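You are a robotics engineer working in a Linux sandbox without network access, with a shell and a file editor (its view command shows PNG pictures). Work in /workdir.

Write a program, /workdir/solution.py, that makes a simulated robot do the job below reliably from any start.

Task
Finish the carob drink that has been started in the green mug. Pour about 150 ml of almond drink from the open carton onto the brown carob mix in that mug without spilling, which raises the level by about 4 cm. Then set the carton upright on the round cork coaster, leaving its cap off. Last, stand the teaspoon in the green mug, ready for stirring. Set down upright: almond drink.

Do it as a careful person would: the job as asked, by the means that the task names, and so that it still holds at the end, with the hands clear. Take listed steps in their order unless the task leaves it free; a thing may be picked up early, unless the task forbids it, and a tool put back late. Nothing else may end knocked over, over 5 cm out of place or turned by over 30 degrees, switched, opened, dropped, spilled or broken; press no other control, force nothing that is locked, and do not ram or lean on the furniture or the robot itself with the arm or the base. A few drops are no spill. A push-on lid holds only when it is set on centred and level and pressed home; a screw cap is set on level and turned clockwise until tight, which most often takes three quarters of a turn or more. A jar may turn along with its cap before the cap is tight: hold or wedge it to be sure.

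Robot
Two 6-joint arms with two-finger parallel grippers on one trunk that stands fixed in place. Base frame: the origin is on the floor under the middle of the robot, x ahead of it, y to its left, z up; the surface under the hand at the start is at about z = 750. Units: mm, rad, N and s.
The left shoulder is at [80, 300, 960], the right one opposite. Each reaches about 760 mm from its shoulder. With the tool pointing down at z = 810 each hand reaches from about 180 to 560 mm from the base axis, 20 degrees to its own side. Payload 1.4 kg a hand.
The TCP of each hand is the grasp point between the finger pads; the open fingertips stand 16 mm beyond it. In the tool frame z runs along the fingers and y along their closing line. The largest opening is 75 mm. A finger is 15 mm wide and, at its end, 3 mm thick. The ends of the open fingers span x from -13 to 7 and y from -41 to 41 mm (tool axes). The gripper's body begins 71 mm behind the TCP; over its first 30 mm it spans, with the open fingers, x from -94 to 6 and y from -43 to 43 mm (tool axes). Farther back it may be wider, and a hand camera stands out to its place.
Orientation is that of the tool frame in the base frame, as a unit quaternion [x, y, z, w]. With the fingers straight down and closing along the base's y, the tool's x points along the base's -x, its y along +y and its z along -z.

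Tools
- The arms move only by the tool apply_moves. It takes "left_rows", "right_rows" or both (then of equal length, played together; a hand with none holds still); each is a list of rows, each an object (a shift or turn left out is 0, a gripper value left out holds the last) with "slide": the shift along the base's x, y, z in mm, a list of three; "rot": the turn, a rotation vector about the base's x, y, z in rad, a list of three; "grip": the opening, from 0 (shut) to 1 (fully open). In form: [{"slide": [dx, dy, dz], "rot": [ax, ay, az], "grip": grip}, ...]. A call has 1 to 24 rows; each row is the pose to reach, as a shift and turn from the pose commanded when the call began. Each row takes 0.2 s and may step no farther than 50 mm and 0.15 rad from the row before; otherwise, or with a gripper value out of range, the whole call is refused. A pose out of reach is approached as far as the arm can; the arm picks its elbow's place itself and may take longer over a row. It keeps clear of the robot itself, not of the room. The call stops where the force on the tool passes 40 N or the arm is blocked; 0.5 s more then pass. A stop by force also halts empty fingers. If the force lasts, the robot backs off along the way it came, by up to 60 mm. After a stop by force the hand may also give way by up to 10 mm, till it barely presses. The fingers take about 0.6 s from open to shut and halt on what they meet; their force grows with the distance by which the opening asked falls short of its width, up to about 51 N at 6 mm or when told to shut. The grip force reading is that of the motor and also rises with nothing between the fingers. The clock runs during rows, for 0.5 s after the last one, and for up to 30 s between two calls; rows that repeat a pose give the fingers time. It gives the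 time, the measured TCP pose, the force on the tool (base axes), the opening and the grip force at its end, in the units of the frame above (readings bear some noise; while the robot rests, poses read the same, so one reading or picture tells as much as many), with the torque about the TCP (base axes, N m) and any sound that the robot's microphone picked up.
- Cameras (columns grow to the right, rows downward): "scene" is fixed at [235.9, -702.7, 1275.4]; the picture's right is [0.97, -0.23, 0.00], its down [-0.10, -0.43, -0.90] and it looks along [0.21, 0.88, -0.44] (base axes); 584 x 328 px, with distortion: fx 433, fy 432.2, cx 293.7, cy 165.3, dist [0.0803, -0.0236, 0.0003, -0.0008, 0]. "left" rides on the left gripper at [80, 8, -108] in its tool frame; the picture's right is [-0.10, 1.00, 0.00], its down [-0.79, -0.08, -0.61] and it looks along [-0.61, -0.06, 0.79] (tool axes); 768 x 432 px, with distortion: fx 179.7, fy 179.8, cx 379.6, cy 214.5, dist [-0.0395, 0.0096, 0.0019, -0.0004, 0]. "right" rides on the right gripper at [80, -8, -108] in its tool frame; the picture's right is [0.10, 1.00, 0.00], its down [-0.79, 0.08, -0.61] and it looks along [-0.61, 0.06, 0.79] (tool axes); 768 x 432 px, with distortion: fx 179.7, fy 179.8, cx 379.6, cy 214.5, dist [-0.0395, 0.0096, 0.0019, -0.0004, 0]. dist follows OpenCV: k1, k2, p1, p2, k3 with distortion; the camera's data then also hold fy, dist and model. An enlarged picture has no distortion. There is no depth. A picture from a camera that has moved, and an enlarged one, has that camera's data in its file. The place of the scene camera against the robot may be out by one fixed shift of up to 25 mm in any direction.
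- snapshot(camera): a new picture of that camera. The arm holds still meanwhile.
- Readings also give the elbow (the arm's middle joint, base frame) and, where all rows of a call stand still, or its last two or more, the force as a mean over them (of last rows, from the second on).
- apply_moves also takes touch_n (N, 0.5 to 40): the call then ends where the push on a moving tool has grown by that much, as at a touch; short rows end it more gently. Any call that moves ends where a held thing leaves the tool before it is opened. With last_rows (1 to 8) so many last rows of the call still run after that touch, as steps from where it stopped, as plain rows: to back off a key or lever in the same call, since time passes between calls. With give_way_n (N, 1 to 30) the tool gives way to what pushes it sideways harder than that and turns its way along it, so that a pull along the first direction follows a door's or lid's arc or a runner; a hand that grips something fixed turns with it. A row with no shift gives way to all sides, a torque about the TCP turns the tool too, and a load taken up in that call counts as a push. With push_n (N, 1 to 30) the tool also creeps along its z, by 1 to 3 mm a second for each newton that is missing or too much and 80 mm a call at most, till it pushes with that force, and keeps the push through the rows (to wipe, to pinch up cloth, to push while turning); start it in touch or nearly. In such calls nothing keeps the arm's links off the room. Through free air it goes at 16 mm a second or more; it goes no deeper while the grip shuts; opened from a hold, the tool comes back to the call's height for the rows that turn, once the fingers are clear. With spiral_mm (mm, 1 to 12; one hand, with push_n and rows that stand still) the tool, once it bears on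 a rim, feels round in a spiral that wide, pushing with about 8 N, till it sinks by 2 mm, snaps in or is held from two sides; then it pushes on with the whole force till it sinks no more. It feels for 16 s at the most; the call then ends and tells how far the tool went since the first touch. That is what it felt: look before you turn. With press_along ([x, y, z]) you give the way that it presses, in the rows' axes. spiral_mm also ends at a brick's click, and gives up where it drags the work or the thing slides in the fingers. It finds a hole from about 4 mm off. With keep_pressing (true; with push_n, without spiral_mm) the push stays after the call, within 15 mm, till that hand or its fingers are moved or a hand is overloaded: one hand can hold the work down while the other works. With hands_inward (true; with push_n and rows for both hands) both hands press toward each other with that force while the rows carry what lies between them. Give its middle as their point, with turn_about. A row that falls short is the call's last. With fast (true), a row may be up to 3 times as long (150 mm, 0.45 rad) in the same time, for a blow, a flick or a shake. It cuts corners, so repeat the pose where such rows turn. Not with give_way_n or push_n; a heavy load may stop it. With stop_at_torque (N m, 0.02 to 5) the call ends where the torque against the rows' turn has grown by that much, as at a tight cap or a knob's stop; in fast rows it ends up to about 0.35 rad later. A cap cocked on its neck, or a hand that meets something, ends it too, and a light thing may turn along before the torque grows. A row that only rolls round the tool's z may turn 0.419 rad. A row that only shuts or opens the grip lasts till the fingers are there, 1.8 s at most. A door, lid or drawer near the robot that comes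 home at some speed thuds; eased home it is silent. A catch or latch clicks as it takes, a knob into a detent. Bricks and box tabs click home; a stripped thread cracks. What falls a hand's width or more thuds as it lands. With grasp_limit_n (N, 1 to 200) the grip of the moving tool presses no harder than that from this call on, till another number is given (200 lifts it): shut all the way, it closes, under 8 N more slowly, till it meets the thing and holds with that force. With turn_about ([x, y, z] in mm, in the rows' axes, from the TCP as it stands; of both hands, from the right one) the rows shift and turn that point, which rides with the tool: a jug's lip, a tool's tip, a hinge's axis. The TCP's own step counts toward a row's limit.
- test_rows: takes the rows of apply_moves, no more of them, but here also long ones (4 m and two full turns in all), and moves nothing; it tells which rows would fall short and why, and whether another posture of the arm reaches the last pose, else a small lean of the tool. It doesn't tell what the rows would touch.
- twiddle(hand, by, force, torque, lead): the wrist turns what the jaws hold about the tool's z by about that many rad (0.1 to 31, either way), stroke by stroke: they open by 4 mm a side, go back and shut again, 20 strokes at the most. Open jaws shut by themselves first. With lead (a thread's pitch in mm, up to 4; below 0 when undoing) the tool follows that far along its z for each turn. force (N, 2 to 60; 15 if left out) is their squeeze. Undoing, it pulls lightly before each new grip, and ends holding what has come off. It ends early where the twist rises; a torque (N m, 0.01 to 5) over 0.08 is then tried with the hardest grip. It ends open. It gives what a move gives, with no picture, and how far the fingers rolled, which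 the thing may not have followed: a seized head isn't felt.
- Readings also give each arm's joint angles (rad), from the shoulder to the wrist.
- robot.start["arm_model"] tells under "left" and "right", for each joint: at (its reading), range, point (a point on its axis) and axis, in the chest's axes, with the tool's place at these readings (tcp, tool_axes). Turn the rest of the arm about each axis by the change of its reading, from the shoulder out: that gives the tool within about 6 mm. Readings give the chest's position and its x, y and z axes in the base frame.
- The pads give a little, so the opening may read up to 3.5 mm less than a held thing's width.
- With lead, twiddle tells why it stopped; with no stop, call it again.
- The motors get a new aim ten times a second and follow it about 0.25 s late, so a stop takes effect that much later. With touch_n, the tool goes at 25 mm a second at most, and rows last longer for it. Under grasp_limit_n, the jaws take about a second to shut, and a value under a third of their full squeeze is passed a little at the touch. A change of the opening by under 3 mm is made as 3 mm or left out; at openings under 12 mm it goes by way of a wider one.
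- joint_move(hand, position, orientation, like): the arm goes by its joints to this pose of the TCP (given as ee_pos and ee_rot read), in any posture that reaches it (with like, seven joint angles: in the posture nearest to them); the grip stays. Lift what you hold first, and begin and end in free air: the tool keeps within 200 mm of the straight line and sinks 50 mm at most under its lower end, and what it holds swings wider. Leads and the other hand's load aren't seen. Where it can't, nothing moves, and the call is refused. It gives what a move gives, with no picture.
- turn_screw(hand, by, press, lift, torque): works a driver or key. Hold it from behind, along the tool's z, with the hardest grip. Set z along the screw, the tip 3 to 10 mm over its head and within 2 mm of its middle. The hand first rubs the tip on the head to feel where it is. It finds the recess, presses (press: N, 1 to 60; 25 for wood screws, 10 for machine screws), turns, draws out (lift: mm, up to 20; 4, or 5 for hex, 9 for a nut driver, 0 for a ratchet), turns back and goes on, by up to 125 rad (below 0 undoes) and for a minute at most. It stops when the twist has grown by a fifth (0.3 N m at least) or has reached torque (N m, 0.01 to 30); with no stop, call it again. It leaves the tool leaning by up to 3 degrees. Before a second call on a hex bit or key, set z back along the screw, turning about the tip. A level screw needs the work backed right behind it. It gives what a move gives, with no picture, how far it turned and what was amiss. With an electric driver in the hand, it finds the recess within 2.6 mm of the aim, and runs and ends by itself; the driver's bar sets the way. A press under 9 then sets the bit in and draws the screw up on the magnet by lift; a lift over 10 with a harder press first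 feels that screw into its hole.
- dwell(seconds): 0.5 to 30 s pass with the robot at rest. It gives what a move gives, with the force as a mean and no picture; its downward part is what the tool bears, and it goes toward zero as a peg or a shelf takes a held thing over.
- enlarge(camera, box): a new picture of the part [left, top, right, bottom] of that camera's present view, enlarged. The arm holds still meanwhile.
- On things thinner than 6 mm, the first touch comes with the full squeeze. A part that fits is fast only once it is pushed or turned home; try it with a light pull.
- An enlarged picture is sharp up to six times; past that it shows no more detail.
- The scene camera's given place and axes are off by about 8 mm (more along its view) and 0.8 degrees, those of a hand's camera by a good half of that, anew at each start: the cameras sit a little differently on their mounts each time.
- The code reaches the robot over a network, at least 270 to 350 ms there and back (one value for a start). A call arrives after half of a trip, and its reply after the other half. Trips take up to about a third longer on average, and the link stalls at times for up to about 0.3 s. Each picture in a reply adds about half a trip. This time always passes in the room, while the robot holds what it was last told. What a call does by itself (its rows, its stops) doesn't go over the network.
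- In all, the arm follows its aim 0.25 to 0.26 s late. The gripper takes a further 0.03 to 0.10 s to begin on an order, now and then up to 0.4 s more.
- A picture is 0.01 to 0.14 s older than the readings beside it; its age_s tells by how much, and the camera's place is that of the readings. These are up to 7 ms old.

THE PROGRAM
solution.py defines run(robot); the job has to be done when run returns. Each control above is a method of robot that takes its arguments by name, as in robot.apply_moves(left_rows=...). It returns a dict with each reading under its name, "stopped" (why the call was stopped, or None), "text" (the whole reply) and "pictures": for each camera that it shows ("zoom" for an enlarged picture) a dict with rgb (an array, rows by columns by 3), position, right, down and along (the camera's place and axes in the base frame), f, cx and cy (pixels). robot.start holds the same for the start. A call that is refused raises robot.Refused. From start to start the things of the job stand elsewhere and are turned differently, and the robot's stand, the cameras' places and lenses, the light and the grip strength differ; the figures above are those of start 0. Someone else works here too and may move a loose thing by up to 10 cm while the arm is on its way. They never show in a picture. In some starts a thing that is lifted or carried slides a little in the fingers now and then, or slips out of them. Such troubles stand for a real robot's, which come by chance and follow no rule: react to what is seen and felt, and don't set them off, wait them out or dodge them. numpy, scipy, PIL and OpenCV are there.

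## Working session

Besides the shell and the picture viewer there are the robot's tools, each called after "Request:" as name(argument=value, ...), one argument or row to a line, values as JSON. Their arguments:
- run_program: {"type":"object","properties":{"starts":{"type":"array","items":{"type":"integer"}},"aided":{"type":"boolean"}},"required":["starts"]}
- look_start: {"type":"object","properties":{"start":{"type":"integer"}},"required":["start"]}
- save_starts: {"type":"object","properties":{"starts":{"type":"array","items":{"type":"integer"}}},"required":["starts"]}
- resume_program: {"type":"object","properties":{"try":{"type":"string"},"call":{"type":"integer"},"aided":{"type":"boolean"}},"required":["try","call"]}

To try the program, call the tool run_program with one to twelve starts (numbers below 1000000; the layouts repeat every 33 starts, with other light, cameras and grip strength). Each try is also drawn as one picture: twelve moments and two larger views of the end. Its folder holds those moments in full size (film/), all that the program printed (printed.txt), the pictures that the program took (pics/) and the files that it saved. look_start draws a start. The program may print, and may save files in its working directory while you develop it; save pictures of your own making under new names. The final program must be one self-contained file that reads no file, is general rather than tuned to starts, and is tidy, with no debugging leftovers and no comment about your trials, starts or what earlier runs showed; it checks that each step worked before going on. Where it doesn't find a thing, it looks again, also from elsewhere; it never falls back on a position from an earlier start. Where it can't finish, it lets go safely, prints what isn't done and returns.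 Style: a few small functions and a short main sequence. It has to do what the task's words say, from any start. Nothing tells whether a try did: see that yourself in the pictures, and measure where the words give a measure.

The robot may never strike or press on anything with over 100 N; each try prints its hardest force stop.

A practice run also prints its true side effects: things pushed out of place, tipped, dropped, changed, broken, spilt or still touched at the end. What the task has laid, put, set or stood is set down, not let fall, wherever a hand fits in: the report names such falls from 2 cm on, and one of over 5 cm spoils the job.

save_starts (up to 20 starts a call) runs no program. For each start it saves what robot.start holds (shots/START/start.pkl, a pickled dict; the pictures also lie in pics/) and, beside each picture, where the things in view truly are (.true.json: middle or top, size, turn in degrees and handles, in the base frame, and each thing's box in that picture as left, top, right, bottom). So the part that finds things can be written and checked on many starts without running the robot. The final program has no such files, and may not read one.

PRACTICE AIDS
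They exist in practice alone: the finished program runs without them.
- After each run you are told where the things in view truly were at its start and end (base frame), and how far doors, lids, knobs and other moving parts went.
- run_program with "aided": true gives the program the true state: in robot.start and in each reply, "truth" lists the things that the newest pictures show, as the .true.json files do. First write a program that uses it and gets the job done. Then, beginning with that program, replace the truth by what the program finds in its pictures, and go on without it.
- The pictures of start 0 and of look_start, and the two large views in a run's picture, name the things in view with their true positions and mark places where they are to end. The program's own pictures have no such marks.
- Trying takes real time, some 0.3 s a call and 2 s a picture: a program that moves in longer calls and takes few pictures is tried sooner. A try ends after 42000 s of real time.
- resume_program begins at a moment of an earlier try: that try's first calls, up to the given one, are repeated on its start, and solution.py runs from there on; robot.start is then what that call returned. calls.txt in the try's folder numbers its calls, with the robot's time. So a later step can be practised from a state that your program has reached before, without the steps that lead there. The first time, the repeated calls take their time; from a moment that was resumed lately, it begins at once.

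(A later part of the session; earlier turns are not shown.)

```bash
cd /workdir; cat src/c_see.py
```

```text
# ---------------------------------------------------------------- seeing

def picture_pose(picture):
    axes = np.c_[picture["right"], picture["down"], picture["along"]]
    return pose(picture["position"], Rotation.from_matrix(axes).as_matrix())


def project(camera, lens, points):
    """Pixels of points as a pinhole camera sees them; those behind it land far outside the picture."""
    local = (np.asarray(points, float) - camera[:3, 3]) @ camera[:3, :3]
    return local[..., :2] / np.maximum(local[..., 2:], 1.0) * lens["f"] + [lens["cx"], lens["cy"]]


def ramp(values, low, high):
    return np.clip((values - low) / (high - low), 0, 1).astype(np.float32)


class View:
    """A picture of a hand camera, split into the colour channels by which the things are told apart."""

    def __init__(self, arm, picture, box=None):
        self.arm, self.lens, self.box, self.q = arm, picture, box, arm.joints()
        logs = np.log(cv2.GaussianBlur(picture["rgb"].astype(np.float32), (0, 0), 0.7) + 6)
        light = logs.mean(2)
        if arm.white is None:
            grey = (light > np.percentile(light, 45)) & (np.ptp(logs, axis=2) < 0.4)
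            arm.white = np.median((logs - light[..., None])[grey], axis=0)
        red, green, blue = np.moveaxis(logs - arm.white, 2, 0)
        warm, greenness = red - blue, green - np.maximum(red, blue)
        yellowish = ramp(green - blue - 0.8 * (red - green), -0.1, 0.02) * ramp(greenness, 0.1, 0.03)
        cork = ramp(cv2.dilate(cv2.blur(warm, (5, 5)), np.ones((7, 7))), 0.5, 0.62)
        self.grain = max(picture["f"] / 300, 1.0)
        contrast = cv2.morphologyEx(light, cv2.MORPH_GRADIENT, np.ones((int(2 * self.grain) + 1,) * 2))
        self.channels = {"light": light, "pink": red + blue - 2 * green, "green": ramp(greenness, 0, 0.3),
                         "busy": ramp(contrast, 0.05, 0.17),
                         "cork": ramp(warm, 0.1, 0.6) * yellowish,
                         "beige": ramp(warm, 0.03, 0.3) * yellowish * (1 - cork)}

    def camera(self, error=None):
        return self.arm.pose(self.q, error) @ self.arm.true_mount(error)

    def pixels(self, points):
        return project(self.camera(), self.lens, points)

    def sample(self, channel, pixels):
        """Values of a channel at pixels, NaN outside the picture."""
        return map_coordinates(self.channels[channel], [pixels[..., 1], pixels[..., 0]], order=1, cval=np.nan)

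    def from_above(self, channel, z, centre, reach, cell):
        """A channel laid out on the level plane at height z, round a centre; also the steps of that grid."""
        steps = np.arange(-(reach // cell), reach // cell + 1) * cell
        x, y = np.meshgrid(centre[0] + steps, centre[1] + steps, indexing="ij")
        return self.sample(channel, self.pixels(np.dstack([x, y, np.full(x.shape, z)]))), steps


def mug_shape(u, v):
    """The opening from above, with the green wall showing on the +u side. Gives masks: colour, no colour."""
    r = np.hypot(u, v)
    return (r > 40) & (r < 52) & (u > 22), (r < 33) | ((r > 44) & (r < 54) & (u < 0))


def coaster_shape(u, v):
    r = np.hypot(u, v)
    return r < 46, (r > 55) & (r < 66)


def carton_shape(u, v):
    outside = np.maximum(abs(u) - CARTON[0] / 2, abs(v) - CARTON[1] / 2)
    return (outside < -2) & (np.hypot(u, v) > 20), ((outside > 3) & (outside < 13)) | (np.hypot(u, v) < 10)


def spoon_shape(u, v):
    """The bowl lies on the +u side. The room beyond the two ends counts most, as an edge would run on there."""
    handle = np.maximum(abs(v) - np.interp(u, [-70, 26], [5, 2]), abs(u + 20) - 50)
    outside = np.minimum(handle, 14.5 * (np.hypot((u - 48) / 22, v / 14.5) - 1))
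    return outside < 0.8, (outside > 7) * (outside < 20) * np.where(abs(v) < 10, 7, 1)


def match(layout, steps, shape, angles, strictness=1.0):
    """Where a shape fits best into a layout from above: score, offset from the centre and angle."""
    cell = steps[1] - steps[0]
    span = np.arange(-(90 // cell), 90 // cell + 1) * cell
    x, y = np.meshgrid(span, span, indexing="ij")
    layout, best = np.nan_to_num(layout).astype(np.float32), (-np.inf, None, None)
    for angle in angles:
        on, off = shape(x * np.cos(angle) + y * np.sin(angle), y * np.cos(angle) - x * np.sin(angle))
        score = cv2.filter2D(layout, -1, (on / on.sum() - strictness * off / off.sum()).astype(np.float32),
                             borderType=cv2.BORDER_CONSTANT)
        peak = np.unravel_index(score.argmax(), score.shape)
        best = max(best, (score[peak], steps[list(peak)], angle), key=lambda found: found[0])
    return best


def mug_outline(eye):
    """Edges seen from `eye`, in the thing's own frame: points, their way along the edge and way into the colour."""
    out, towards = ring(np.arange(0, 360, 7.5) * DEG), unit(eye * [1, 1, 0])
    near, heights = out[out @ towards > 0.4], np.linspace(10, 85, 9)
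    edges = [(near * 37.9 + 95 * UP, np.cross(UP, near), near), (near * 36.1 + 2 * UP, np.cross(UP, near), -near)]
    cosine = (36.0 + 0.035 * eye[2]) / np.hypot(eye[0], eye[1])
    for side in (-1, 1) if cosine < 0.6 else ():
        normal = turn("z", side * np.arccos(cosine)) @ towards
        edges.append((np.outer(36.0 + 0.035 * heights, normal) + np.outer(heights, UP), UP, -normal))
    return edges


def coaster_outline(eye):
    out = ring(np.arange(0, 360, 9) * DEG)
    heights = np.where(out @ eye > COASTER_RADIUS, 2.5, 5.6)
    return [(out * 48.4 + np.outer(heights, UP), np.cross(UP, out), -out)]


def carton_outline(eye):
    """The beige parts: the top, the foot of the broad faces and the flap folded down on the narrow faces."""
    edges, spread = [], np.linspace(-0.85, 0.85, 12)
    for normal in ring(np.arange(4) * np.pi / 2):
        along = np.cross(UP, normal)
        edge = normal * [45.3, 29.0, 0] + np.outer(spread, along * CARTON / 2)
        facing, narrow = (eye - edge[0]) @ normal, abs(normal[0]) > 0.5
        if eye[2] > CARTON[2] + 8 and not (facing > 0 and narrow):
            edges.append((edge + CARTON[2] * UP, along, -normal))
        if facing > 25 and not narrow:
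            edges.append((edge + UP, along, UP))
        if facing > 25 and narrow:
            edges += [(normal * 46 + 162.5 * UP + np.outer(np.linspace(4, 24, 8), slope), slope, UP)
                      for slope in (UP + along, UP - along)]
            if eye[2] < CARTON[2]:
                edges.append((edge + CARTON[2] * UP, along, -UP))
    return edges


# For each thing: colour channel, height of its top, shape from above, angles to try and outline
THINGS = {
    "mug": ("green", MUG_TOP, mug_shape, np.arange(0, 360, 20) * DEG, mug_outline),
    "coaster": ("cork", COASTER_TOP, coaster_shape, [0.0], coaster_outline),
    "carton": ("beige", TABLE + CARTON[2], carton_shape, np.arange(0, 180, 7.5) * DEG, carton_outline),
}
# How firmly a fit holds x, y and yaw to their first guess; round things have no yaw to fit
HOLD = {"mug": [0.02, 0.02, 1000], "coaster": [0.02, 0.02, 1000], "carton": [0.02, 0.02, 1]}


def trace(view, name, T, reach):
    """Finds the edges of a thing that is near the pose T: rows of own point, pixel and edge normal; and their share."""
    channel, outline = THINGS[name][0], THINGS[name][4]
    edges = outline(place(np.linalg.inv(T), view.camera()[:3, 3]))
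    points, along, inward = (np.vstack([np.broadcast_to(edge[i], edge[0].shape) for edge in edges]) for i in range(3))
    pixels = view.pixels(place(T, points))
    normals = unit(view.pixels(place(T, points + along)) - pixels)[:, ::-1] * [-1, 1]
    normals *= np.sign(np.sum((view.pixels(place(T, points + inward)) - pixels) * normals, axis=1))[:, None]
    offsets = np.arange(-reach - 1.5, reach + 1.6, 0.25) * view.grain
    profiles = view.sample(channel, pixels[:, None] + normals[:, None] * offsets[:, None])
    rises = np.nan_to_num(profiles[:, 12:] - profiles[:, :-12])
    peaks, index = rises.argmax(1), np.arange(rises.shape[1])
    good = ~np.isnan(profiles).any(1) & (rises.max(1) > 0.35) & (peaks > 1) & (peaks < index[-2])
    weights = np.clip(rises - 0.6 * rises.max(1, keepdims=True), 0, None) * (abs(index - peaks[:, None]) < 8) + 1e-9
    found = pixels + normals * (weights @ offsets[6:-6] / weights.sum(1))[:, None]
    return np.c_[points, found, normals][good], good.mean()


def misfit(view, camera, edges, T):
    """How far the traced edges lie from those of a thing at the pose T, in units of the tracing noise."""
    gaps = project(camera, view.lens, place(T, edges[:, :3])) - edges[:, 3:5]
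    return np.sum(gaps * edges[:, 5:7], axis=1) / view.grain


def refine(view, name, guess, frame=standing, hold=None, share=0.4, reach=8):
    """Fits the three numbers of a thing's frame to its edges; gives them and the edges, or None if too few fit."""
    values, camera, hold = guess, view.camera(), HOLD[name] if hold is None else hold
    for width in (reach, 5, 4):
        edges, found = trace(view, name, frame(*values), width)
        if found < share:
            return None
        values = least_squares(lambda x: np.r_[misfit(view, camera, edges, frame(*x)), (x - guess) * hold],
                               values, loss="soft_l1", x_scale=[1, 1, 0.02]).x
    fitting = abs(misfit(view, camera, edges, frame(*values))) < 3
    return (values, edges) if found * fitting.mean() >= share else None


def spot_thing(view, name, centre=(500, 100), reach=450):
    """Looks for the mug, coaster or carton in one view; gives its spot (x, y, yaw) and traced edges, or None."""
    channel, top, shape, angles, _ = THINGS[name]
    score, offset, angle = match(*view.from_above(channel, top, centre, reach, 3), shape, angles)
    return refine(view, name, np.r_[centre[:2] + offset, angle if name == "carton" else 0.0]) if score > 0.4 else None


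def carton_nearby(view, frame):
    """The carton's frame as seen from close by; None if it does not stand about where the given frame has it."""
    def quality(T):
        edges, found = trace(view, "carton", T, 4)
        return found * np.mean(1 / (1 + misfit(view, view.camera(), edges, T) ** 2))

    fits = [refine(view, "carton", guess, lambda *shift: frame @ pose(shift), [0.2, 0.1, 0.2], share=0.28, reach=16)
            for guess in lattice([0], [0, -5, 5, -10, 10], [0, -5, 5])]
    found = max((frame @ pose(fit[0]) for fit in fits if fit and len(fit[1]) >= 12), key=quality, default=None)
    return found if found is not None and np.linalg.norm(found - frame) < 18 else None


def spot_spoon(view, centre, reach, z=TABLE):
    """Looks for the spoon lying level at height z, coarsely and then finely; gives its spot (x, y, yaw), or None."""
    angles = np.arange(0, 360, 5) * DEG
    for cell, span in ((2.5, reach + 90), (1.0, 100)):
        layout, steps = view.from_above("busy", z + 7, centre, span, cell)
        disc = cv2.getStructuringElement(cv2.MORPH_ELLIPSE, (int(12 / cell) + 1,) * 2)
        solid = cv2.morphologyEx(np.nan_to_num(layout), cv2.MORPH_CLOSE, disc)
        score, offset, angle = match(solid, steps, spoon_shape, angles, strictness=2.2)
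        centre, angles = centre[:2] + offset, angle + np.arange(-4, 5) * DEG
    return np.r_[centre, angle] if score > 0.58 else None


def bare_table(view, spoon):
    """Gives a function that tells for points near the spoon how far the table round them is bare, but for the spoon."""
    layout, steps = view.from_above("busy", TABLE, spoon, 250, 2)
    u, v, _ = np.moveaxis(lattice(steps, steps, [0]).reshape(*layout.shape, 3) @ turn("z", spoon[2]), 2, 0)
    bare = (cv2.blur(np.nan_to_num(layout, nan=1), (3, 3)) < 0.55) | ((abs(u) < 86) & (abs(v) < 30))
    room = 2 * cv2.distanceTransform(bare.astype(np.uint8), cv2.DIST_L2, 3)
    return lambda points: map_coordinates(room, (points[:, :2] - spoon[:2] - steps[0]).T / 2, order=0)


def drink_level(view, mug, lowest, highest):
    """Height of the drink over the table, read where it meets the far wall of the mug; None if that is unclear."""
    eye, heights = view.camera()[:3, 3], np.arange(lowest - 3, highest + 4, 0.5)
    out = ring(bearing(eye, mug) + np.linspace(-45, 45, 41) * DEG)
    points = np.r_[mug[:2], TABLE] + (33.2 + 0.035 * heights)[:, None, None] * out + heights[:, None, None] * UP
    at_rim = points + (eye - points) * (MUG_TOP - points[..., 2:]) / (eye[2] - points[..., 2:])
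    pink = np.where(np.linalg.norm(at_rim[..., :2] - mug[:2], axis=2) < MUG_INNER - 1.5,
                    view.sample("pink", view.pixels(points)), np.nan)
    bands = np.lib.stride_tricks.sliding_window_view(pink, 6, axis=0).mean(2)
    steps = np.ma.masked_invalid(bands[:-8] - bands[8:])
    strength = np.where(steps.count(1) >= 10, np.ma.median(steps, axis=1).filled(0), 0)
    if strength.max() < 0.02:
        return None
    weights = np.clip(strength - 0.7 * strength.max(), 0, None) * (abs(np.arange(len(strength)) - strength.argmax()) < 8)
    return weights @ (heights[:len(strength)] + 3.25) / weights.sum()


def stream_width(view, mug):
    """The width of the stream, a bright bar across the mug's mouth; 0 if there is none, or only drops."""
    mouth = standing(mug[0], mug[1], bearing(mug, view.camera()[:2, 3]), MUG_TOP)
    points = place(mouth, lattice(np.arange(-15, 15, 0.5), np.arange(-26, 26, 0.25), [0])).reshape(60, -1, 3)
    light = np.exp(view.sample("light", view.pixels(points)))
    excess = light / cv2.morphologyEx(light, cv2.MORPH_OPEN, np.ones((1, 57))) - 1
    profile = np.percentile(cv2.dilate(excess, np.ones((1, 21))), 25, axis=0)
    if not profile.max() > 0.42:
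        return 0.0
    near = excess[:, abs(np.arange(len(profile)) - profile.argmax()) < 30]
    return 0.25 * np.median(np.sum(near > near.max(1, keepdims=True) / 2, axis=1))


def matching_pixels(*views):
    """Rows of two pixels, one in each view, that show the same detail."""
    details = (view.channels["light"] - cv2.blur(view.channels["light"], (41, 41)) for view in views)
    sift = cv2.SIFT_create(contrastThreshold=0.02)
    (old, olds), (new, news) = (sift.detectAndCompute(np.uint8(255 * ramp(d, -0.85, 0.85)), None) for d in details)
    pairs = cv2.BFMatcher().knnMatch(olds, news, 2) if min(len(old), len(new)) > 1 else []
    return np.reshape([old[a.queryIdx].pt + new[a.trainIdx].pt for a, b in pairs if a.distance < 0.75 * b.distance], (-1, 4))


def slid_hold(first, view, hold):
    """The hold on the carton by the print on its near face, given the hold at a first view; None if too little matches.

    The carton can slide down and pivot between the pads; it also rocks sideways a little, which is fitted but not kept.
    """
    def after(down, pivot, rock=0.0):
        return pose([0, rock, down]) @ hold @ pose(rotation=turn("y", pivot * DEG))

    mount, pixels = view.arm.true_mount(), matching_pixels(first, view)
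    camera, lens = hold @ mount, first.lens
    rays = np.c_[pixels[:, :2] - [lens["cx"], lens["cy"]], np.full(len(pixels), lens["f"])] @ camera[:3, :3].T
    points = camera[:3, 3] - rays / rays[:, :1] * (camera[0, 3] + CARTON[0] / 2)
    on_face = abs(points[:, 1]) < 26
    if on_face.sum() < 12:
        return None
    fit = least_squares(lambda slide: (project(after(*slide) @ mount, view.lens, points) - pixels[:, 2:])[on_face].ravel(),
                        np.zeros(3), loss="cauchy", f_scale=2)
    return after(*fit.x[:2]) if np.sum(abs(fit.fun).reshape(-1, 2).max(1) < 3) >= 12 else None


def newcomer(empty, view, mug):
    """The points of the largest thin thing that has come into view over the mug, taken as upright over its middle."""
    before, near = empty.channels["light"], np.ones((5, 5))
    shade = cv2.medianBlur(np.uint8(255 * ramp(view.channels["light"] - before, -1, 1)), 31) / np.float32(127.5) - 1
    after = view.channels["light"] - shade
    view.channels["change"] = np.maximum(after - cv2.dilate(before, near), cv2.erode(before, near) - after)
    aside, height = np.meshgrid(np.arange(-70, 71), np.arange(-30, 71))
    across = ring(bearing(mug, view.camera()[:2, 3]) + np.pi / 2)
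    points = np.r_[mug[:2], MUG_TOP] + aside[..., None] * across + height[..., None] * UP
    changed = view.sample("change", view.pixels(points)) > 0.07
    labels = cv2.connectedComponents(cv2.dilate(np.uint8(changed), near))[1]
    return points[changed & (labels == np.bincount(labels[changed], minlength=1).argmax())]


def find_fingertips(views):
    """Pixels of the open fingertips, from pictures of them against different backgrounds; None if unclear."""
    light = np.max([view.channels["light"] - np.percentile(view.channels["light"], 80) for view in views], axis=0)
    dark = cv2.morphologyEx((light < -0.5).astype(np.uint8), cv2.MORPH_OPEN, np.ones((3, 3), np.uint8))
    count, labels, stats, _ = cv2.connectedComponentsWithStats(dark)
    rooted = [i for i in range(1, count) if i in labels[-1]]
    tips = []
    for i in sorted(rooted, key=lambda i: stats[i, cv2.CC_STAT_AREA])[-2:]:
        top = stats[i, cv2.CC_STAT_TOP]
        tips.append([np.nonzero(labels[top:top + 4] == i)[1].mean(), top])
    expected = project(views[0].arm.mount, views[0].lens, FINGERTIPS)
    if len(tips) != 2 or abs(np.array(sorted(tips)) - expected).max() > 75:
        return None
    return views[0].lens, np.array(sorted(tips))


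def gather(views, slack):
    """The places where things were seen to stand, as (name, spot), and the sightings, as (view, place's index, edges).

    A thing that is seen farther than slack from where it was seen before counts as standing in a new place.
    """
    stands, sightings = [], []
    for view, name in itertools.product(views, THINGS):
        found = spot_thing(view, name)
        if found is None:
            continue
        spot, edges = found
        same = [i for i, (other, known) in enumerate(stands)
                if other == name and apart(spot, known) < slack and abs(wrap(spot[2] - known[2], np.pi)) < slack / 100]
        if not same:
            same, stands = [len(stands)], stands + [(name, spot)]
        edges[:, :2] *= np.sign(np.cos(spot[2] - stands[same[0]][1][2]))
        sightings.append((view, same[0], edges))
    return stands, sightings


def adjust(arms, stands, sightings, tolerance):
    """Fits the arms' errors and the spots together to all traced edges; sets the errors and gives the spots."""
    size, first = len(ERROR_SPREAD), np.array([spot for _, spot in stands])
    hold, views = np.array([HOLD[name] for name, _ in stands]), {view for view, _, _ in sightings}

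    def unpack(x):
        return dict(zip(arms, x[:2 * size].reshape(2, -1) * ERROR_SPREAD)), x[2 * size:].reshape(-1, 3)

    def residuals(x):
        errors, spots = unpack(x)
        cameras, frames = {view: view.camera(errors[view.arm]) for view in views}, [standing(*spot) for spot in spots]
        gaps = np.concatenate([misfit(view, cameras[view], edges, frames[i]) for view, i, edges in sightings]) / tolerance
        tips = [(project(arm.true_mount(errors[arm]), arm.tips[0], FINGERTIPS) - arm.tips[1]).ravel() / 2
                for arm in arms if arm.tips]
        return np.concatenate([0.6 * gaps / (1 + gaps ** 2) ** 0.25, x[:2 * size], ((spots - first) * hold).ravel(), *tips])

    start = np.r_[np.concatenate([arm.error / ERROR_SPREAD for arm in arms]), first.ravel()]
    errors, spots = unpack(least_squares(residuals, start, x_scale="jac", ftol=1e-5, max_nfev=40).x)
    for arm in arms:
        arm.error = errors[arm]
    return spots


def calibrate(arms, views):
    """Works out the arms' errors, going through the views anew as the fit gets better; gives the things' spots."""
    for slack, tolerance in ((120, 3.0), (15, 1.0), (8, 1.0)):
        stands, sightings = gather(views, slack)
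        if any(sum(view.arm is arm for view, _, _ in sightings) < 4 for arm in arms):
            raise Trouble("too little of the things is in sight")
        spots = adjust(arms, stands, sightings, tolerance)
    support = np.bincount([i for _, i, _ in sightings], [len(edges) for _, _, edges in sightings])
    return {stands[i][0]: spots[i] for i in np.argsort(support)}
```

```bash
cd /workdir; cat dev/mk.sh dev/harness.py dev/traces.py dev/calls.py dev/dev_rot.py dev/load.py dev/ed.py dev/pics.py; ls runs | tail -15; cat dev/resume.txt; nproc
```

```text
#!/bin/bash
cd /workdir; cat src/[a-y]_*.py dev/harness.py > solution.py; python3 -m py_compile solution.py && echo built

import pickle, os, traceback
np.set_printoptions(precision=0, suppress=True, linewidth=200)
NAMES = {'carton': 'almond drink carton', 'mug': 'mug', 'coaster': 'coaster', 'spoon': 'teaspoon'}
REC = None
def say(*a, key=False):
    line = ' '.join([f'[{REC.n()}]'] + [str(x) for x in a]); REC.lines.append(line)
    if key: print(line[:260])
class Rec:
    def __init__(s, robot, base=0):
        s._r = robot; s.start = robot.start; s.Refused = robot.Refused; s.log = [('start', {}, robot.start)]; s.truth = {}; s._t(robot.start); s.base = base; s.lines = []; s.states = {}; s.scene = None; s.marks = {}
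    def n(s): return s.base + len(s.log) - 1
    def _t(s, r):
        for t in r.get('truth') or []: s.truth[t['name']] = t
    def __getattr__(s, n):
        def f(**kw):
            if s.scene: s.marks[s.n() + 1] = snapshot_state(s.scene)
            r = getattr(s._r, n)(**kw); s.log.append((n, kw, r)); s._t(r)
            if r.get('stopped'): say('!! stopped', r['stopped'], key=True)
            for k in r:
                if 'reach' in k or 'short' in k or 'sound' in k or 'hear' in k: say('!!', k, r[k], key=True)
            return r
        return f
    def save(s):
        open('trace.txt', 'w').write('\n'.join(s.lines) + '\n'); pickle.dump((s.states, s.marks, s.base), open('states.pkl', 'wb'))
        if type(s._r).__name__ != 'Replay': pickle.dump(s.log, open('log.pkl', 'wb'))
def true_spot(name):
    t = REC.truth.get(NAMES[name])
    if t is None: return None
    a = np.radians(t['yaw']); c = np.array(t['centre'][:2])
    return np.r_[c - (18.5 * np.array([np.cos(a), np.sin(a)]) if name == 'mug' else 0), a]
def versus(name, spot):
    t = true_spot(name)
    if t is None or spot is None: return ''
    return f'err {(spot - t)[:2]}' + (f' {np.degrees(wrap(spot[2] - t[2], np.pi if name == "carton" else 2 * np.pi)):.0f}deg' if name in ('carton', 'spoon') else '')
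def held(arm, name):
    t = REC.truth.get(NAMES[name])
    if arm.hold is None: return ''
    E = arm.held_pose(); o = f'tilt {np.degrees(np.arccos(E[2, 2])):.1f} load {arm.load:.1f} w {arm.read("grip_width"):.1f}'
    if t is None: return o
    d = t['centre'] - place(E, [0, 0, 101.5 if name == 'carton' else 7])
    return o + f' | true-est own {d @ E[:3, :3]} tilt {t["tilt"]}'
def snapshot_state(scene):
    return dict(spots=dict(scene.spots), rest={k: v for k, v in scene.__dict__.items() if k not in ('left', 'right', 'arms', 'spots', 'first_view')}, arms={a.name: {k: v for k, v in a.__dict__.items() if k not in ('robot', 'readings') and not isinstance(v, View)} for a in scene.arms})
def traced(name, after=None, key=False, state=False):
    f = globals()[name]
    def g(*a, **k):
        if state: say('>', name, f't={REC.log[-1][2].get("clock", "")}')
        try: r = f(*a, **k)
        except Trouble as e: say(name, 'raised', e); raise
        if after: say(name, after(r, *a, **k), key=key)
        return r
    g.__name__ = name; globals()[name] = g
    for k, v in STEPS.items():
        if v is f: STEPS[k] = g
exec(open('/workdir/dev/traces.py').read())
_Scene = Scene
class Scene(_Scene):
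    def __init__(s, robot):
        _Scene.__init__(s, robot); REC.scene = s
_run = run
def run(robot):
    global REC
    REC = Rec(robot)
    try:
        if robot.start['clock'] > 1:
            name, call, *code = open('/workdir/dev/resume.txt').read().split(None, 2); REC.base = int(call)
            states, marks, _ = pickle.load(open(f'/workdir/runs/{name}/states.pkl', 'rb')); st = marks[int(call) + 1]
            if states:
                old = pickle.loads(states[max(k for k in states if k <= int(call))]); old['spots'] = st['spots']
                for n in SIDE: old['arms'][n].update(st['arms'][n])
                st = old
            scene = _Scene.__new__(Scene); scene.__dict__.update(st['rest']); scene.spots = st['spots']; scene.arms = []
            for n in SIDE:
                a = Arm.__new__(Arm); a.__dict__.update(st['arms'][n]); a.robot, a.readings = REC, dict(robot.start); scene.arms.append(a)
            scene.left, scene.right = scene.arms; REC.scene = scene
            exec(code[0], globals(), dict(scene=scene, robot=REC))
        else: _run(REC)
    except Exception: print(traceback.format_exc()[-400:])
    finally: REC.save()
for n in ('pour_drink', 'set_carton_on_coaster', 'stand_spoon', 'take_carton', 'take_spoon', 'let_go'): traced(n, state=True)
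traced('survey', lambda r, sc: [(n, versus(n, s)) for n, s in sc.spots.items()] + [a.tips is not None for a in sc.arms], state=True)
traced('sight', lambda r, arm, name, *a: f'{arm.name} {name} ' + (f'{r[0][:2]} {versus(name, r[0])}' if r else 'NONE'))
traced('grasp_carton', lambda r, sc, f, g: f'{r} pitch {np.degrees(np.arcsin(-g[2, 2])):.0f} ' + (f'hold-grip {(sc.left.hold - g)[:3, 3]} w {sc.left.held_width}' if r else ''))
traced('drink_level', lambda r, v, mug, *a: f'{r and round(r, 1)} t={REC.scene.left.readings["clock"]} {versus("mug", mug)} {held(REC.scene.left, "carton")}')
traced('stream_width', lambda r, *a: r)
traced('read_level', lambda r, sc: f'{r} {sc.level and round(sc.level, 1)} goal {sc.goal and round(sc.goal, 1)}', key=True)
traced('slid_hold', lambda r, f, v, h: r is not None and f'{(r - h)[:3, 3]} {np.degrees(rotvec(h[:3, :3].T @ r[:3, :3]))[1]:.1f}deg')
traced('matching_pixels', lambda r, *a: len(r))
traced('check_carton', lambda r, sc: held(sc.left, 'carton'))
traced('coaster_shows', lambda r, v, s: f'{r} {trace(v, "coaster", standing(*s), 8)[1]:.2f}')
traced('newcomer', lambda r, e, v, mug: f'{len(r)} ' + (f'{r[r[:, 2].argmin()] - np.r_[mug[:2], MUG_TOP]}' if len(r) else '') + (f' expect {place(REC.scene.right.held_pose(), SPOON_TIP) - np.r_[mug[:2], MUG_TOP]} {held(REC.scene.right, "spoon")}' if REC.scene.right.hold is not None else ''))
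traced('carry', lambda r, sc, g: f'off {(sc.left.held_pose() - g)[:3, 3]} {held(sc.left, "carton")}')
traced('set_down', lambda r, sc, f: f'{sc.spots["carton"][:2]} aim {f[:2, 3]}')
traced('touch_down', lambda r, arm, T: f'off {(arm.pose() - T)[:3, 3]}')
traced('grasp_spoon', lambda r, sc, f, g: f'{r} z {g[:3, 2] * 100} w {sc.right.held_width}')
traced('lay_spoon', lambda r, sc, f: f'{sc.spots["spoon"][:2]}')
_match = match
def match(layout, steps, shape, *a, **k):
    r = _match(layout, steps, shape, *a, **k)
    if shape is spoon_shape and steps[1] - steps[0] == 1: say(f'spoon score {r[0]:.2f}')
    return r
if os.path.exists('/workdir/dev/only.txt'):
    for k in list(STEPS):
        if STEPS[k].__name__ not in open('/workdir/dev/only.txt').read().split(): del STEPS[k]
import sys,glob,pickle,numpy as np
np.set_printoptions(precision=1,suppress=True)
run=glob.glob(f'/workdir/runs/{sys.argv[1]}*')[0]; log=pickle.load(open(run+'/log.pkl','rb')); base=pickle.load(open(run+'/states.pkl','rb'))[2]
lo,hi=map(int,sys.argv[2].split('-')); h=sys.argv[3] if len(sys.argv)>3 else 'left'; thing=sys.argv[4] if len(sys.argv)>4 else 'almond drink carton'
for i,(n,kw,r) in enumerate(log,base):
    if lo<=i<=hi:
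        t=[t for t in r.get('truth') or [] if t['name']==thing]
        tt=f"true {t[0]['centre']} yaw {t[0]['yaw']} tilt {t[0].get('tilt')}" if t else ''
        if n=='apply_moves': print(i,[f'{k}:{len(v) if isinstance(v,list) else v}' for k,v in kw.items()],'t',r['clock'],r[h+'_ee_pos'],'F',r[h+'_force'],'w',r[h+'_grip_width'],'gf',r[h+'_gripper_force'],r['stopped'] or '',tt)
        else: print(i,n,kw.get('camera'),tt)
import sys; sys.path.insert(0,'/workdir/dev')
from fric import *
np.set_printoptions(precision=2,suppress=True,linewidth=200)
run=glob.glob(f'/workdir/runs/{sys.argv[1]}*')[0]; lo,hi=map(int,sys.argv[2].split('-'))
log=pickle.load(open(run+'/log.pkl','rb')); marks=pickle.load(open(run+'/states.pkl','rb'))[1]; C=rp(log[0][2]); prev=C
for i,(n,kw,r) in enumerate(log):
    if n!='apply_moves' or 'left_rows' not in kw: continue
    Cs=[app(C,x) for x in kw['left_rows']]; M=rp(r); d=lambda A,B:(np.linalg.norm(S.rotvec(A[:3,:3]@B[:3,:3].T)),np.linalg.norm((A-B)[:3,3]))
    if lo<=i<=hi:
        q=S.inverse(1,Cs[-1]); ld=marks[i]['arms']['left']['load']
        print(i,len(Cs),f'load {ld:.1f} end rot %.3f pos %.0f'%d(Cs[-1],M),'first rows vs start',[f'%.2f/%.0f'%d(c,prev) for c in Cs[:3]],'last two vs end',[f'%.2f/%.0f'%d(c,M) for c in Cs[-2:]],q is not None and q-jq(r),'BLOCKED' if r['stopped'] else '')
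    C=M if r['stopped'] else Cs[-1]; prev=M
import glob,pickle,sys,types,numpy as np
sys.path.insert(0,'/workdir/dev')
def source(extra=''): return ''.join(open(f).read() for f in sorted(glob.glob('/workdir/src/[a-y]_*.py')))+extra
S=types.ModuleType('S'); exec(compile(source(),'solution','exec'),S.__dict__)
from lay import layout
def truth_spots(truth):
    d={t['name']:t for t in truth}; o={}
    if 'mug' in d:
        t=d['mug']; a=np.radians(t['yaw']); o['mug']=np.array([t['centre'][0]-18.5*np.cos(a),t['centre'][1]-18.5*np.sin(a),0])
    if 'coaster' in d: o['coaster']=np.array(d['coaster']['centre'][:2]+[0.])
    if 'almond drink carton' in d: t=d['almond drink carton']; o['carton']=np.array(t['centre'][:2]+[np.radians(t['yaw'])])
    if 'teaspoon' in d: t=d['teaspoon']; o['spoon']=np.array(t['centre'][:2]+[np.radians(t['yaw'])])
    return o
def old_views(run):
    s=int(run.split('start')[1]); log=pickle.load(open(run+'/log.pkl','rb'))
    st=pickle.load(open(f'/workdir/shots/{s%33}/start.pkl','rb')); rb=types.SimpleNamespace(start=st)
    arms={h:S.Arm(rb,h) for h in S.SIDE}; V=[]; tr={}
    for e in log:
        a=arms[e['cam']]; a.readings.update(e['r']); v=S.View(a,e['pic']); v.tag=e['tag']; V.append(v)
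        for t in e['truth'] or []: tr[t['name']]=t
    return arms,V,truth_spots(tr.values())
def arms_from(state,start):
    st=pickle.load(open(state,'rb')); arms={}
    for n in S.SIDE:
        a=S.Arm.__new__(S.Arm); a.name,a.side,a.readings,a.tips,a.load,a.load_point=n,S.SIDE[n],dict(start),None,0,np.zeros(3); a.__dict__.update(st['arms'][n]); arms[n]=a
    return arms,st['stands']
def replay(run,state):
    log=pickle.load(open(run+'/log.pkl','rb')); arms,stands=arms_from(state,log[0][2]); V={}; clock=0
    for i,(n,kw,r) in enumerate(log):
        clock=r.get('clock',clock)
        for a in arms.values(): a.readings.update({k:v for k,v in r.items() if k!='pictures'})
        if n=='enlarge' and kw['camera'] in arms:
            v=V[i]=S.View(arms[kw['camera']],r['pictures']['zoom']); v.clock=clock; v.truth=r.get('truth'); v.joints={h:a.joints() for h,a in arms.items()}
    return arms,stands,V
def plot(series,path='/workdir/dev/m.png',size=(500,1200)):
    import cv2
    im=np.full(size+(3,),255,np.uint8); X=np.concatenate([s[0] for s in series]); Y=np.concatenate([s[1] for s in series]); x0,x1,y0,y1=X.min(),X.max(),np.nanmin(Y),np.nanmax(Y)
    f=lambda x,y:np.c_[40+(x-x0)/(x1-x0)*(size[1]-60),size[0]-25-(y-y0)/(y1-y0)*(size[0]-40)].astype(np.int32)
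    for x in np.linspace(x0,x1,11): p=f(np.array([x]),np.array([y0]))[0]; cv2.line(im,(p[0],0),tuple(p),(220,220,220)); cv2.putText(im,f'{x:.3g}',(p[0]-10,size[0]-8),0,0.4,(0,0,0))
    for y in np.linspace(y0,y1,6): p=f(np.array([x0]),np.array([y]))[0]; cv2.line(im,(size[1],p[1]),tuple(p),(220,220,220)); cv2.putText(im,f'{y:.3g}',(0,p[1]),0,0.4,(0,0,0))
    for k,(x,y) in enumerate(series):
        c=cv2.applyColorMap(np.uint8([[255*k/max(len(series)-1,1)]]),cv2.COLORMAP_JET)[0,0]*0.8; ok=~np.isnan(y); cv2.polylines(im,[f(x[ok],y[ok])],False,c.tolist(),1,cv2.LINE_AA)
    if path: cv2.imwrite(path,im)
    return im
def world(s):
    st=pickle.load(open(f'/workdir/shots/{s%33}/start.pkl','rb')); rb=types.SimpleNamespace(start=st,Refused=Exception)
    sc=S.Scene(rb); sc.spots=truth_spots(layout(s))
    return sc
def views(run,lo=0,hi=10**9):
    import glob
    run=glob.glob(f'/workdir/runs/{run}*')[0]; log=pickle.load(open(run+'/log.pkl','rb')); states,marks,base=pickle.load(open(run+'/states.pkl','rb'))
    st=pickle.loads(states[max(states)]) if states else marks[max(marks)]; read=dict(log[0][2]); V={}; P={}; truth={}
    for i,(n,kw,r) in enumerate(log,base):
        read.update({k:v for k,v in r.items() if k!='pictures'})
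        for t in r.get('truth') or []: truth[t['name']]=t
        if not lo<=i<=hi or i not in marks: continue
        arms={}
        for h in S.SIDE:
            a=S.Arm.__new__(S.Arm); a.__dict__.update(st['arms'][h]); a.readings=dict(read); a.__dict__.update({k:v for k,v in marks[i]['arms'][h].items() if v is not None or k!='white'}); arms[h]=a
        P[i]=types.SimpleNamespace(name=n,kw=kw,r=r,arms=arms,spots=marks[i]['spots'],truth=dict(truth),true=truth_spots(truth.values()))
        if n=='enlarge' and kw['camera'] in arms: V[i]=S.View(arms[kw['camera']],r['pictures']['zoom']); V[i].p=P[i]
    return V,P
def edit(p,*pairs):
    p='/workdir/'+p; s=open(p).read()
    for a,b in zip(pairs[::2],pairs[1::2]):
        if isinstance(a,tuple):
            i=s.index(a[0]); j=s.index(a[1],i+1) if a[1] else len(s); s=s[:i]+b+s[j:]
        else:
            assert a in s,a; s=s.replace(a,b)
    open(p,'w').write(s)
import sys,glob,pickle; sys.path.insert(0,'/workdir/dev')
from mont import mont
run=glob.glob(f'/workdir/runs/{sys.argv[1]}*')[0]; log=pickle.load(open(run+'/log.pkl','rb')); base=pickle.load(open(run+'/states.pkl','rb'))[2]
F={i:r['pictures']['zoom']['rgb'][...,::-1] for i,(n,kw,r) in enumerate(log,base) if n=='enlarge'}
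sel=[]
for part in sys.argv[2].split(','):
    a,*b=part.split('-'); sel+=[i for i in F if int(a)<=i<=int(b[0] if b else a)]
crop=eval(sys.argv[5]) if len(sys.argv)>5 else (0,0,768,435)
mont([F[i][crop[1]:crop[3],crop[0]:crop[2]].copy() for i in sel],'/workdir/dev/m.png',int(sys.argv[3]) if len(sys.argv)>3 else 3,sel,float(sys.argv[4]) if len(sys.argv)>4 else 0.6)
019_start67
020_start67
021_start67
022_start67
023_start67
024_start67
025_start67
026_start67
027_start4
027_start57
027_start59
027_start67
028_start57
029_start57
030_start57
014_start11 47
arm = scene.left; arm.held_width = 58; arm.load_point = place(np.linalg.inv(arm.hold), CARTON_MIDDLE)
def peek():
    arm.look(box=[0, 0, 768, 432]); say(held(arm, 'carton'), arm.read('gripper_force'), key=True)
globals().update(arm=arm); peek(); T = arm.pose()
arm.play([arm.joints()] * 3 + [arm.solve(above(T, height)) for height in (8, 20)], load=0.8 * HEAVIEST); peek()
arm.move(above(T, CARRY_HEIGHT), step=15); peek()
robot.dwell(seconds=2); peek()
arm.move(above(T, CARRY_HEIGHT + 10), step=15); peek()
2
```

```bash
cd /workdir/runs; cut -c1-210 027_start59/trace.txt | grep -v matching_pixels | head -150
```

```text
[0] > survey t=0.0
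[28] survey [('mug', 'err [-0.  0.]'), ('coaster', 'err [2. 1.]'), ('carton', 'err [3. 1.] -1deg'), True, True]
[28] > pour_drink t=50.9
[28] > take_carton t=50.9
[31] sight left carton [399. 133.] err [3. 2.] -0deg
[39] grasp_carton True pitch 50 hold-grip [-0. -0. -2.] w 58.2
[44] sight left carton [407. 134.] err [3. 2.] -1deg
[52] grasp_carton True pitch 18 hold-grip [-1. -0. -1.] w 58.1
[56] slid_hold [0. 0. 0.] -0.0deg
[56] check_carton tilt 0.5 load 8.2 w 58.0 | true-est own [ 0.  0. -2.] tilt 1
[57] drink_level 22.4 t=107.3 err [-4.  0.] tilt 0.5 load 8.2 w 58.0 | true-est own [ 0.  0. -2.] tilt 1
[57] read_level True 22.4 goal 62.4
[58] carry off [ 2. -1.  4.] tilt 0.7 load 7.6 w 58.0 | true-est own [-1.  1. -1.] tilt 1
[59] slid_hold [ 0.  0. -0.] 0.0deg
[59] check_carton tilt 0.7 load 7.6 w 58.0 | true-est own [-1.  1. -1.] tilt 1
[62] slid_hold [0. 0. 3.] 1.9deg
[62] check_carton tilt 44.6 load 7.5 w 58.1 | true-est own [ 1. -5.  0.] tilt 44
[64] stream_width 0.0
[64] drink_level 22.6 t=121.8 err [-5. -1.] tilt 50.8 load 7.9 w 58.1 | true-est own [ 1. -5.  0.] tilt 50
[66] stream_width 0.0
[66] drink_level 24.1 t=123.6 err [-4. -1.] tilt 55.0 load 8.0 w 58.1 | true-est own [ 1. -6.  1.] tilt 54
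[68] stream_width 0.0
[68] drink_level 22.1 t=125.3 err [-4. -1.] tilt 59.5 load 7.9 w 58.1 | true-est own [ 2. -5.  2.] tilt 59
[70] stream_width 0.0
[70] drink_level 22.2 t=127.0 err [-4. -1.] tilt 64.2 load 8.1 w 58.1 | true-est own [ 1. -5.  2.] tilt 64
[72] stream_width 0.0
[72] drink_level 23.5 t=128.7 err [-4. -1.] tilt 68.7 load 8.1 w 58.1 | true-est own [ 2. -5.  3.] tilt 68
[74] stream_width 0.0
[74] drink_level 21.6 t=130.4 err [-4. -1.] tilt 72.9 load 8.3 w 58.1 | true-est own [ 2. -5.  3.] tilt 72
[76] stream_width 0.0
[76] drink_level 21.3 t=132.1 err [-4. -1.] tilt 77.7 load 8.0 w 58.1 | true-est own [ 2. -4.  3.] tilt 77
[78] stream_width 0.0
[78] drink_level 22.5 t=133.8 err [-4. -1.] tilt 82.4 load 8.2 w 58.1 | true-est own [ 2. -4.  5.] tilt 82
[80] stream_width 0.0
[80] drink_level 30.4 t=135.6 err [-4. -1.] tilt 86.8 load 7.9 w 58.1 | true-est own [ 2. -5.  4.] tilt 86
[82] stream_width 4.25
[82] drink_level None t=137.3 err [-4. -1.] tilt 91.1 load 7.7 w 58.1 | true-est own [ 2. -5.  4.] tilt 91
[83] stream_width 5.25
[83] drink_level None t=137.3 err [-4. -1.] tilt 91.1 load 7.7 w 58.1 | true-est own [ 2. -5.  4.] tilt 91
[86] drink_level 46.1 t=144.5 err [-3. -1.] tilt 2.7 load 6.2 w 58.0 | true-est own [-0. -2. -1.] tilt 3
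[86] read_level True 46.1 goal 62.4
[88] slid_hold [0. 0. 3.] 2.0deg
[88] check_carton tilt 2.7 load 6.2 w 58.0 | true-est own [-0. -2. -2.] tilt 3
[89] drink_level 46.1 t=144.5 err [-2.  1.] tilt 2.7 load 6.2 w 58.0 | true-est own [-0. -2. -2.] tilt 3
[89] read_level True 46.1 goal 62.4
[90] carry off [-1. -2. -0.] tilt 0.6 load 6.2 w 58.0 | true-est own [-0. -2. -1.] tilt 1
[91] slid_hold [0. 0. 3.] 2.0deg
[91] check_carton tilt 0.6 load 6.2 w 58.0 | true-est own [-0. -2. -1.] tilt 1
[94] slid_hold [0. 0. 5.] 2.8deg
[94] check_carton tilt 45.3 load 6.4 w 58.0 | true-est own [ 1. -5.  0.] tilt 45
[96] stream_width 0.0
[96] drink_level 46.2 t=155.6 err [-2.  0.] tilt 50.6 load 6.5 w 58.0 | true-est own [ 1. -5.  1.] tilt 50
[98] stream_width 0.0
[98] drink_level 45.8 t=157.2 err [-2.  0.] tilt 54.8 load 6.5 w 58.0 | true-est own [ 2. -4.  3.] tilt 54
[100] stream_width 0.0
[100] drink_level 46.1 t=158.9 err [-2. -0.] tilt 59.6 load 6.7 w 58.1 | true-est own [ 2. -5.  2.] tilt 59
[102] stream_width 0.0
[102] drink_level 46.2 t=160.7 err [-2. -0.] tilt 64.3 load 6.4 w 58.1 | true-est own [ 2. -5.  2.] tilt 64
[104] stream_width 0.0
[104] drink_level 45.9 t=162.4 err [-2. -0.] tilt 68.4 load 6.7 w 58.1 | true-est own [ 2. -4.  3.] tilt 68
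[106] stream_width 0.0
[106] drink_level 46.0 t=164.1 err [-3. -0.] tilt 73.1 load 6.5 w 58.1 | true-est own [ 2. -5.  3.] tilt 73
[108] stream_width 0.0
[108] drink_level 46.5 t=165.9 err [-2. -0.] tilt 78.0 load 7.0 w 58.1 | true-est own [ 2. -5.  3.] tilt 78
[110] stream_width 0.0
[110] drink_level 46.4 t=167.6 err [-2. -0.] tilt 82.1 load 6.4 w 58.1 | true-est own [ 2. -4.  5.] tilt 82
[112] stream_width 0.0
[112] drink_level 47.5 t=169.3 err [-3. -0.] tilt 86.6 load 6.7 w 58.1 | true-est own [ 2. -4.  3.] tilt 86
[114] stream_width 2.5
[114] drink_level 51.9 t=171.0 err [-2. -1.] tilt 91.4 load 6.8 w 58.1 | true-est own [ 1. -4.  4.] tilt 91
[116] stream_width 4.0
[116] drink_level 61.4 t=172.8 err [-2. -1.] tilt 93.8 load 6.1 w 58.1 | true-est own [ 2. -4.  5.] tilt 93
[119] drink_level 68.9 t=179.3 err [-2. -1.] tilt 1.4 load 5.2 w 58.0 | true-est own [ 1. -2. -0.] tilt 1
[119] read_level True 68.9 goal 62.4
[119] > set_carton_on_coaster t=
[121] sight right coaster [546. 220.] err [2. 2.]
[123] slid_hold [0. 0. 5.] 2.9deg
[123] check_carton tilt 1.5 load 5.2 w 58.0 | true-est own [ 1. -2. -1.] tilt 1
[124] carry off [2. 1. 1.] tilt 0.7 load 5.0 w 58.0 | true-est own [-1. -0. -1.] tilt 1
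[125] slid_hold [0. 0. 5.] 2.8deg
[125] check_carton tilt 0.7 load 5.0 w 58.0 | true-est own [-1. -0. -1.] tilt 1
[126] coaster_shows True 0.75
[130] set_down [545. 219.] aim [546. 220.]
[134] sight left carton [584. 208.] err [ 39. -10.] -1deg
[134] set_carton_on_coaster raised the carton did not come to stand on the coaster
[134] > let_go t=
[138] > set_carton_on_coaster t=214.1
[138] > take_carton t=214.1
[141] sight left carton [552. 218.] err [7. 0.] -0deg
[149] grasp_carton True pitch 18 hold-grip [-1. -0.  0.] w 58.2
[153] sight right coaster [545. 220.] err [1. 2.]
[155] slid_hold [0. 0. 0.] -0.0deg
[155] check_carton tilt 0.8 load 6.3 w 58.0 | true-est own [-2. -2. -2.] tilt 1
[156] carry off [ 2. -0.  5.] tilt 0.9 load 5.6 w 58.0 | true-est own [-1. -1. -1.] tilt 1
[157] slid_hold [0. 0. 0.] -0.0deg
[157] check_carton tilt 0.9 load 5.6 w 58.0 | true-est own [-1. -1. -1.] tilt 1
[158] coaster_shows True 0.70
[162] set_down [546. 220.] aim [545. 220.]
[166] sight left carton [556. 217.] err [11. -1.] -1deg
[166] coaster_shows True 0.60
[166] > stand_spoon t=
[167] > take_spoon t=257.7
[169] spoon score 0.63
[169] sight right spoon [ 368. -290.] err [-2.  3.] 2deg
[171] spoon score 0.90
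[171] sight right spoon [ 366. -296.] err [-4. -3.] 1deg
[174] spoon score 0.88
[174] sight right spoon [ 368. -294.] err [-2. -2.] 0deg
[180] touch_down off [ 0. -1. -4.]
[183] grasp_spoon False z [   0.    0. -100.] w 0.0
[186] spoon score 0.78
[186] sight right spoon [ 384. -382.] err [-3.  2.] -3deg
[188] spoon score 0.89
[188] sight right spoon [ 382. -388.] err [-4. -2.] -1deg
[191] spoon score 0.87
[191] sight right spoon [ 384. -388.] err [-3. -2.] -1deg
[197] touch_down off [ 1. -0. -4.]
[199] grasp_spoon True z [   0.    0. -100.] w 5.9
[207] touch_down off [ 1. -1. -4.]
[209] lay_spoon [ 382. -388.]
[211] spoon score 0.92
[211] sight right spoon [ 380. -381.] err [-2. -1.] 0deg
[213] spoon score 0.94
[213] sight right spoon [ 378. -382.] err [-4. -2.] 0deg
[217] spoon score 0.94
[217] sight right spoon [ 382. -384.] err [ 0. -4.] 1deg
[223] touch_down off [ 1. -0. -4.]
[225] grasp_spoon True z [ 34.  -0. -94.] w 7.2
[226] !! stopped stopped in row 3 (right hand): the held thing left the tool; the commanded pose is now the measured one
[226] take_spoon raised the right hand lost what it held
[226] stand_spoon raised the right hand lost what it held
[226] > let_go t=339.1
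[231] > stand_spoon t=347.9
[232] > take_spoon t=348.9
[234] spoon score 0.92
[234] sight right spoon [ 366. -390.] err [-2. -1.] 0deg
[236] spoon score 0.94
[236] sight right spoon [ 363. -391.] err [-4. -2.] 0deg
[240] spoon score 0.93
[240] sight right spoon [ 366. -392.] err [-0. -4.] 1deg
[246] touch_down off [ 0.  1. -4.]
[248] grasp_spoon True z [ 34.  -0. -94.] w 7.2
[251] sight left mug NONE
[253] sight left mug NONE
[255] sight left mug NONE
[257] sight left mug NONE
[259] sight left mug NONE
[261] sight left mug NONE
[263] sight left mug [466.  20.] err [-2.  3.]
[269] newcomer 372 [-3. -2. 34.] expect [-3. -2. 36.] tilt 80.7 load 0.0 w 7.2 | true-est own [ 0. -2.  3.] tilt 82
```

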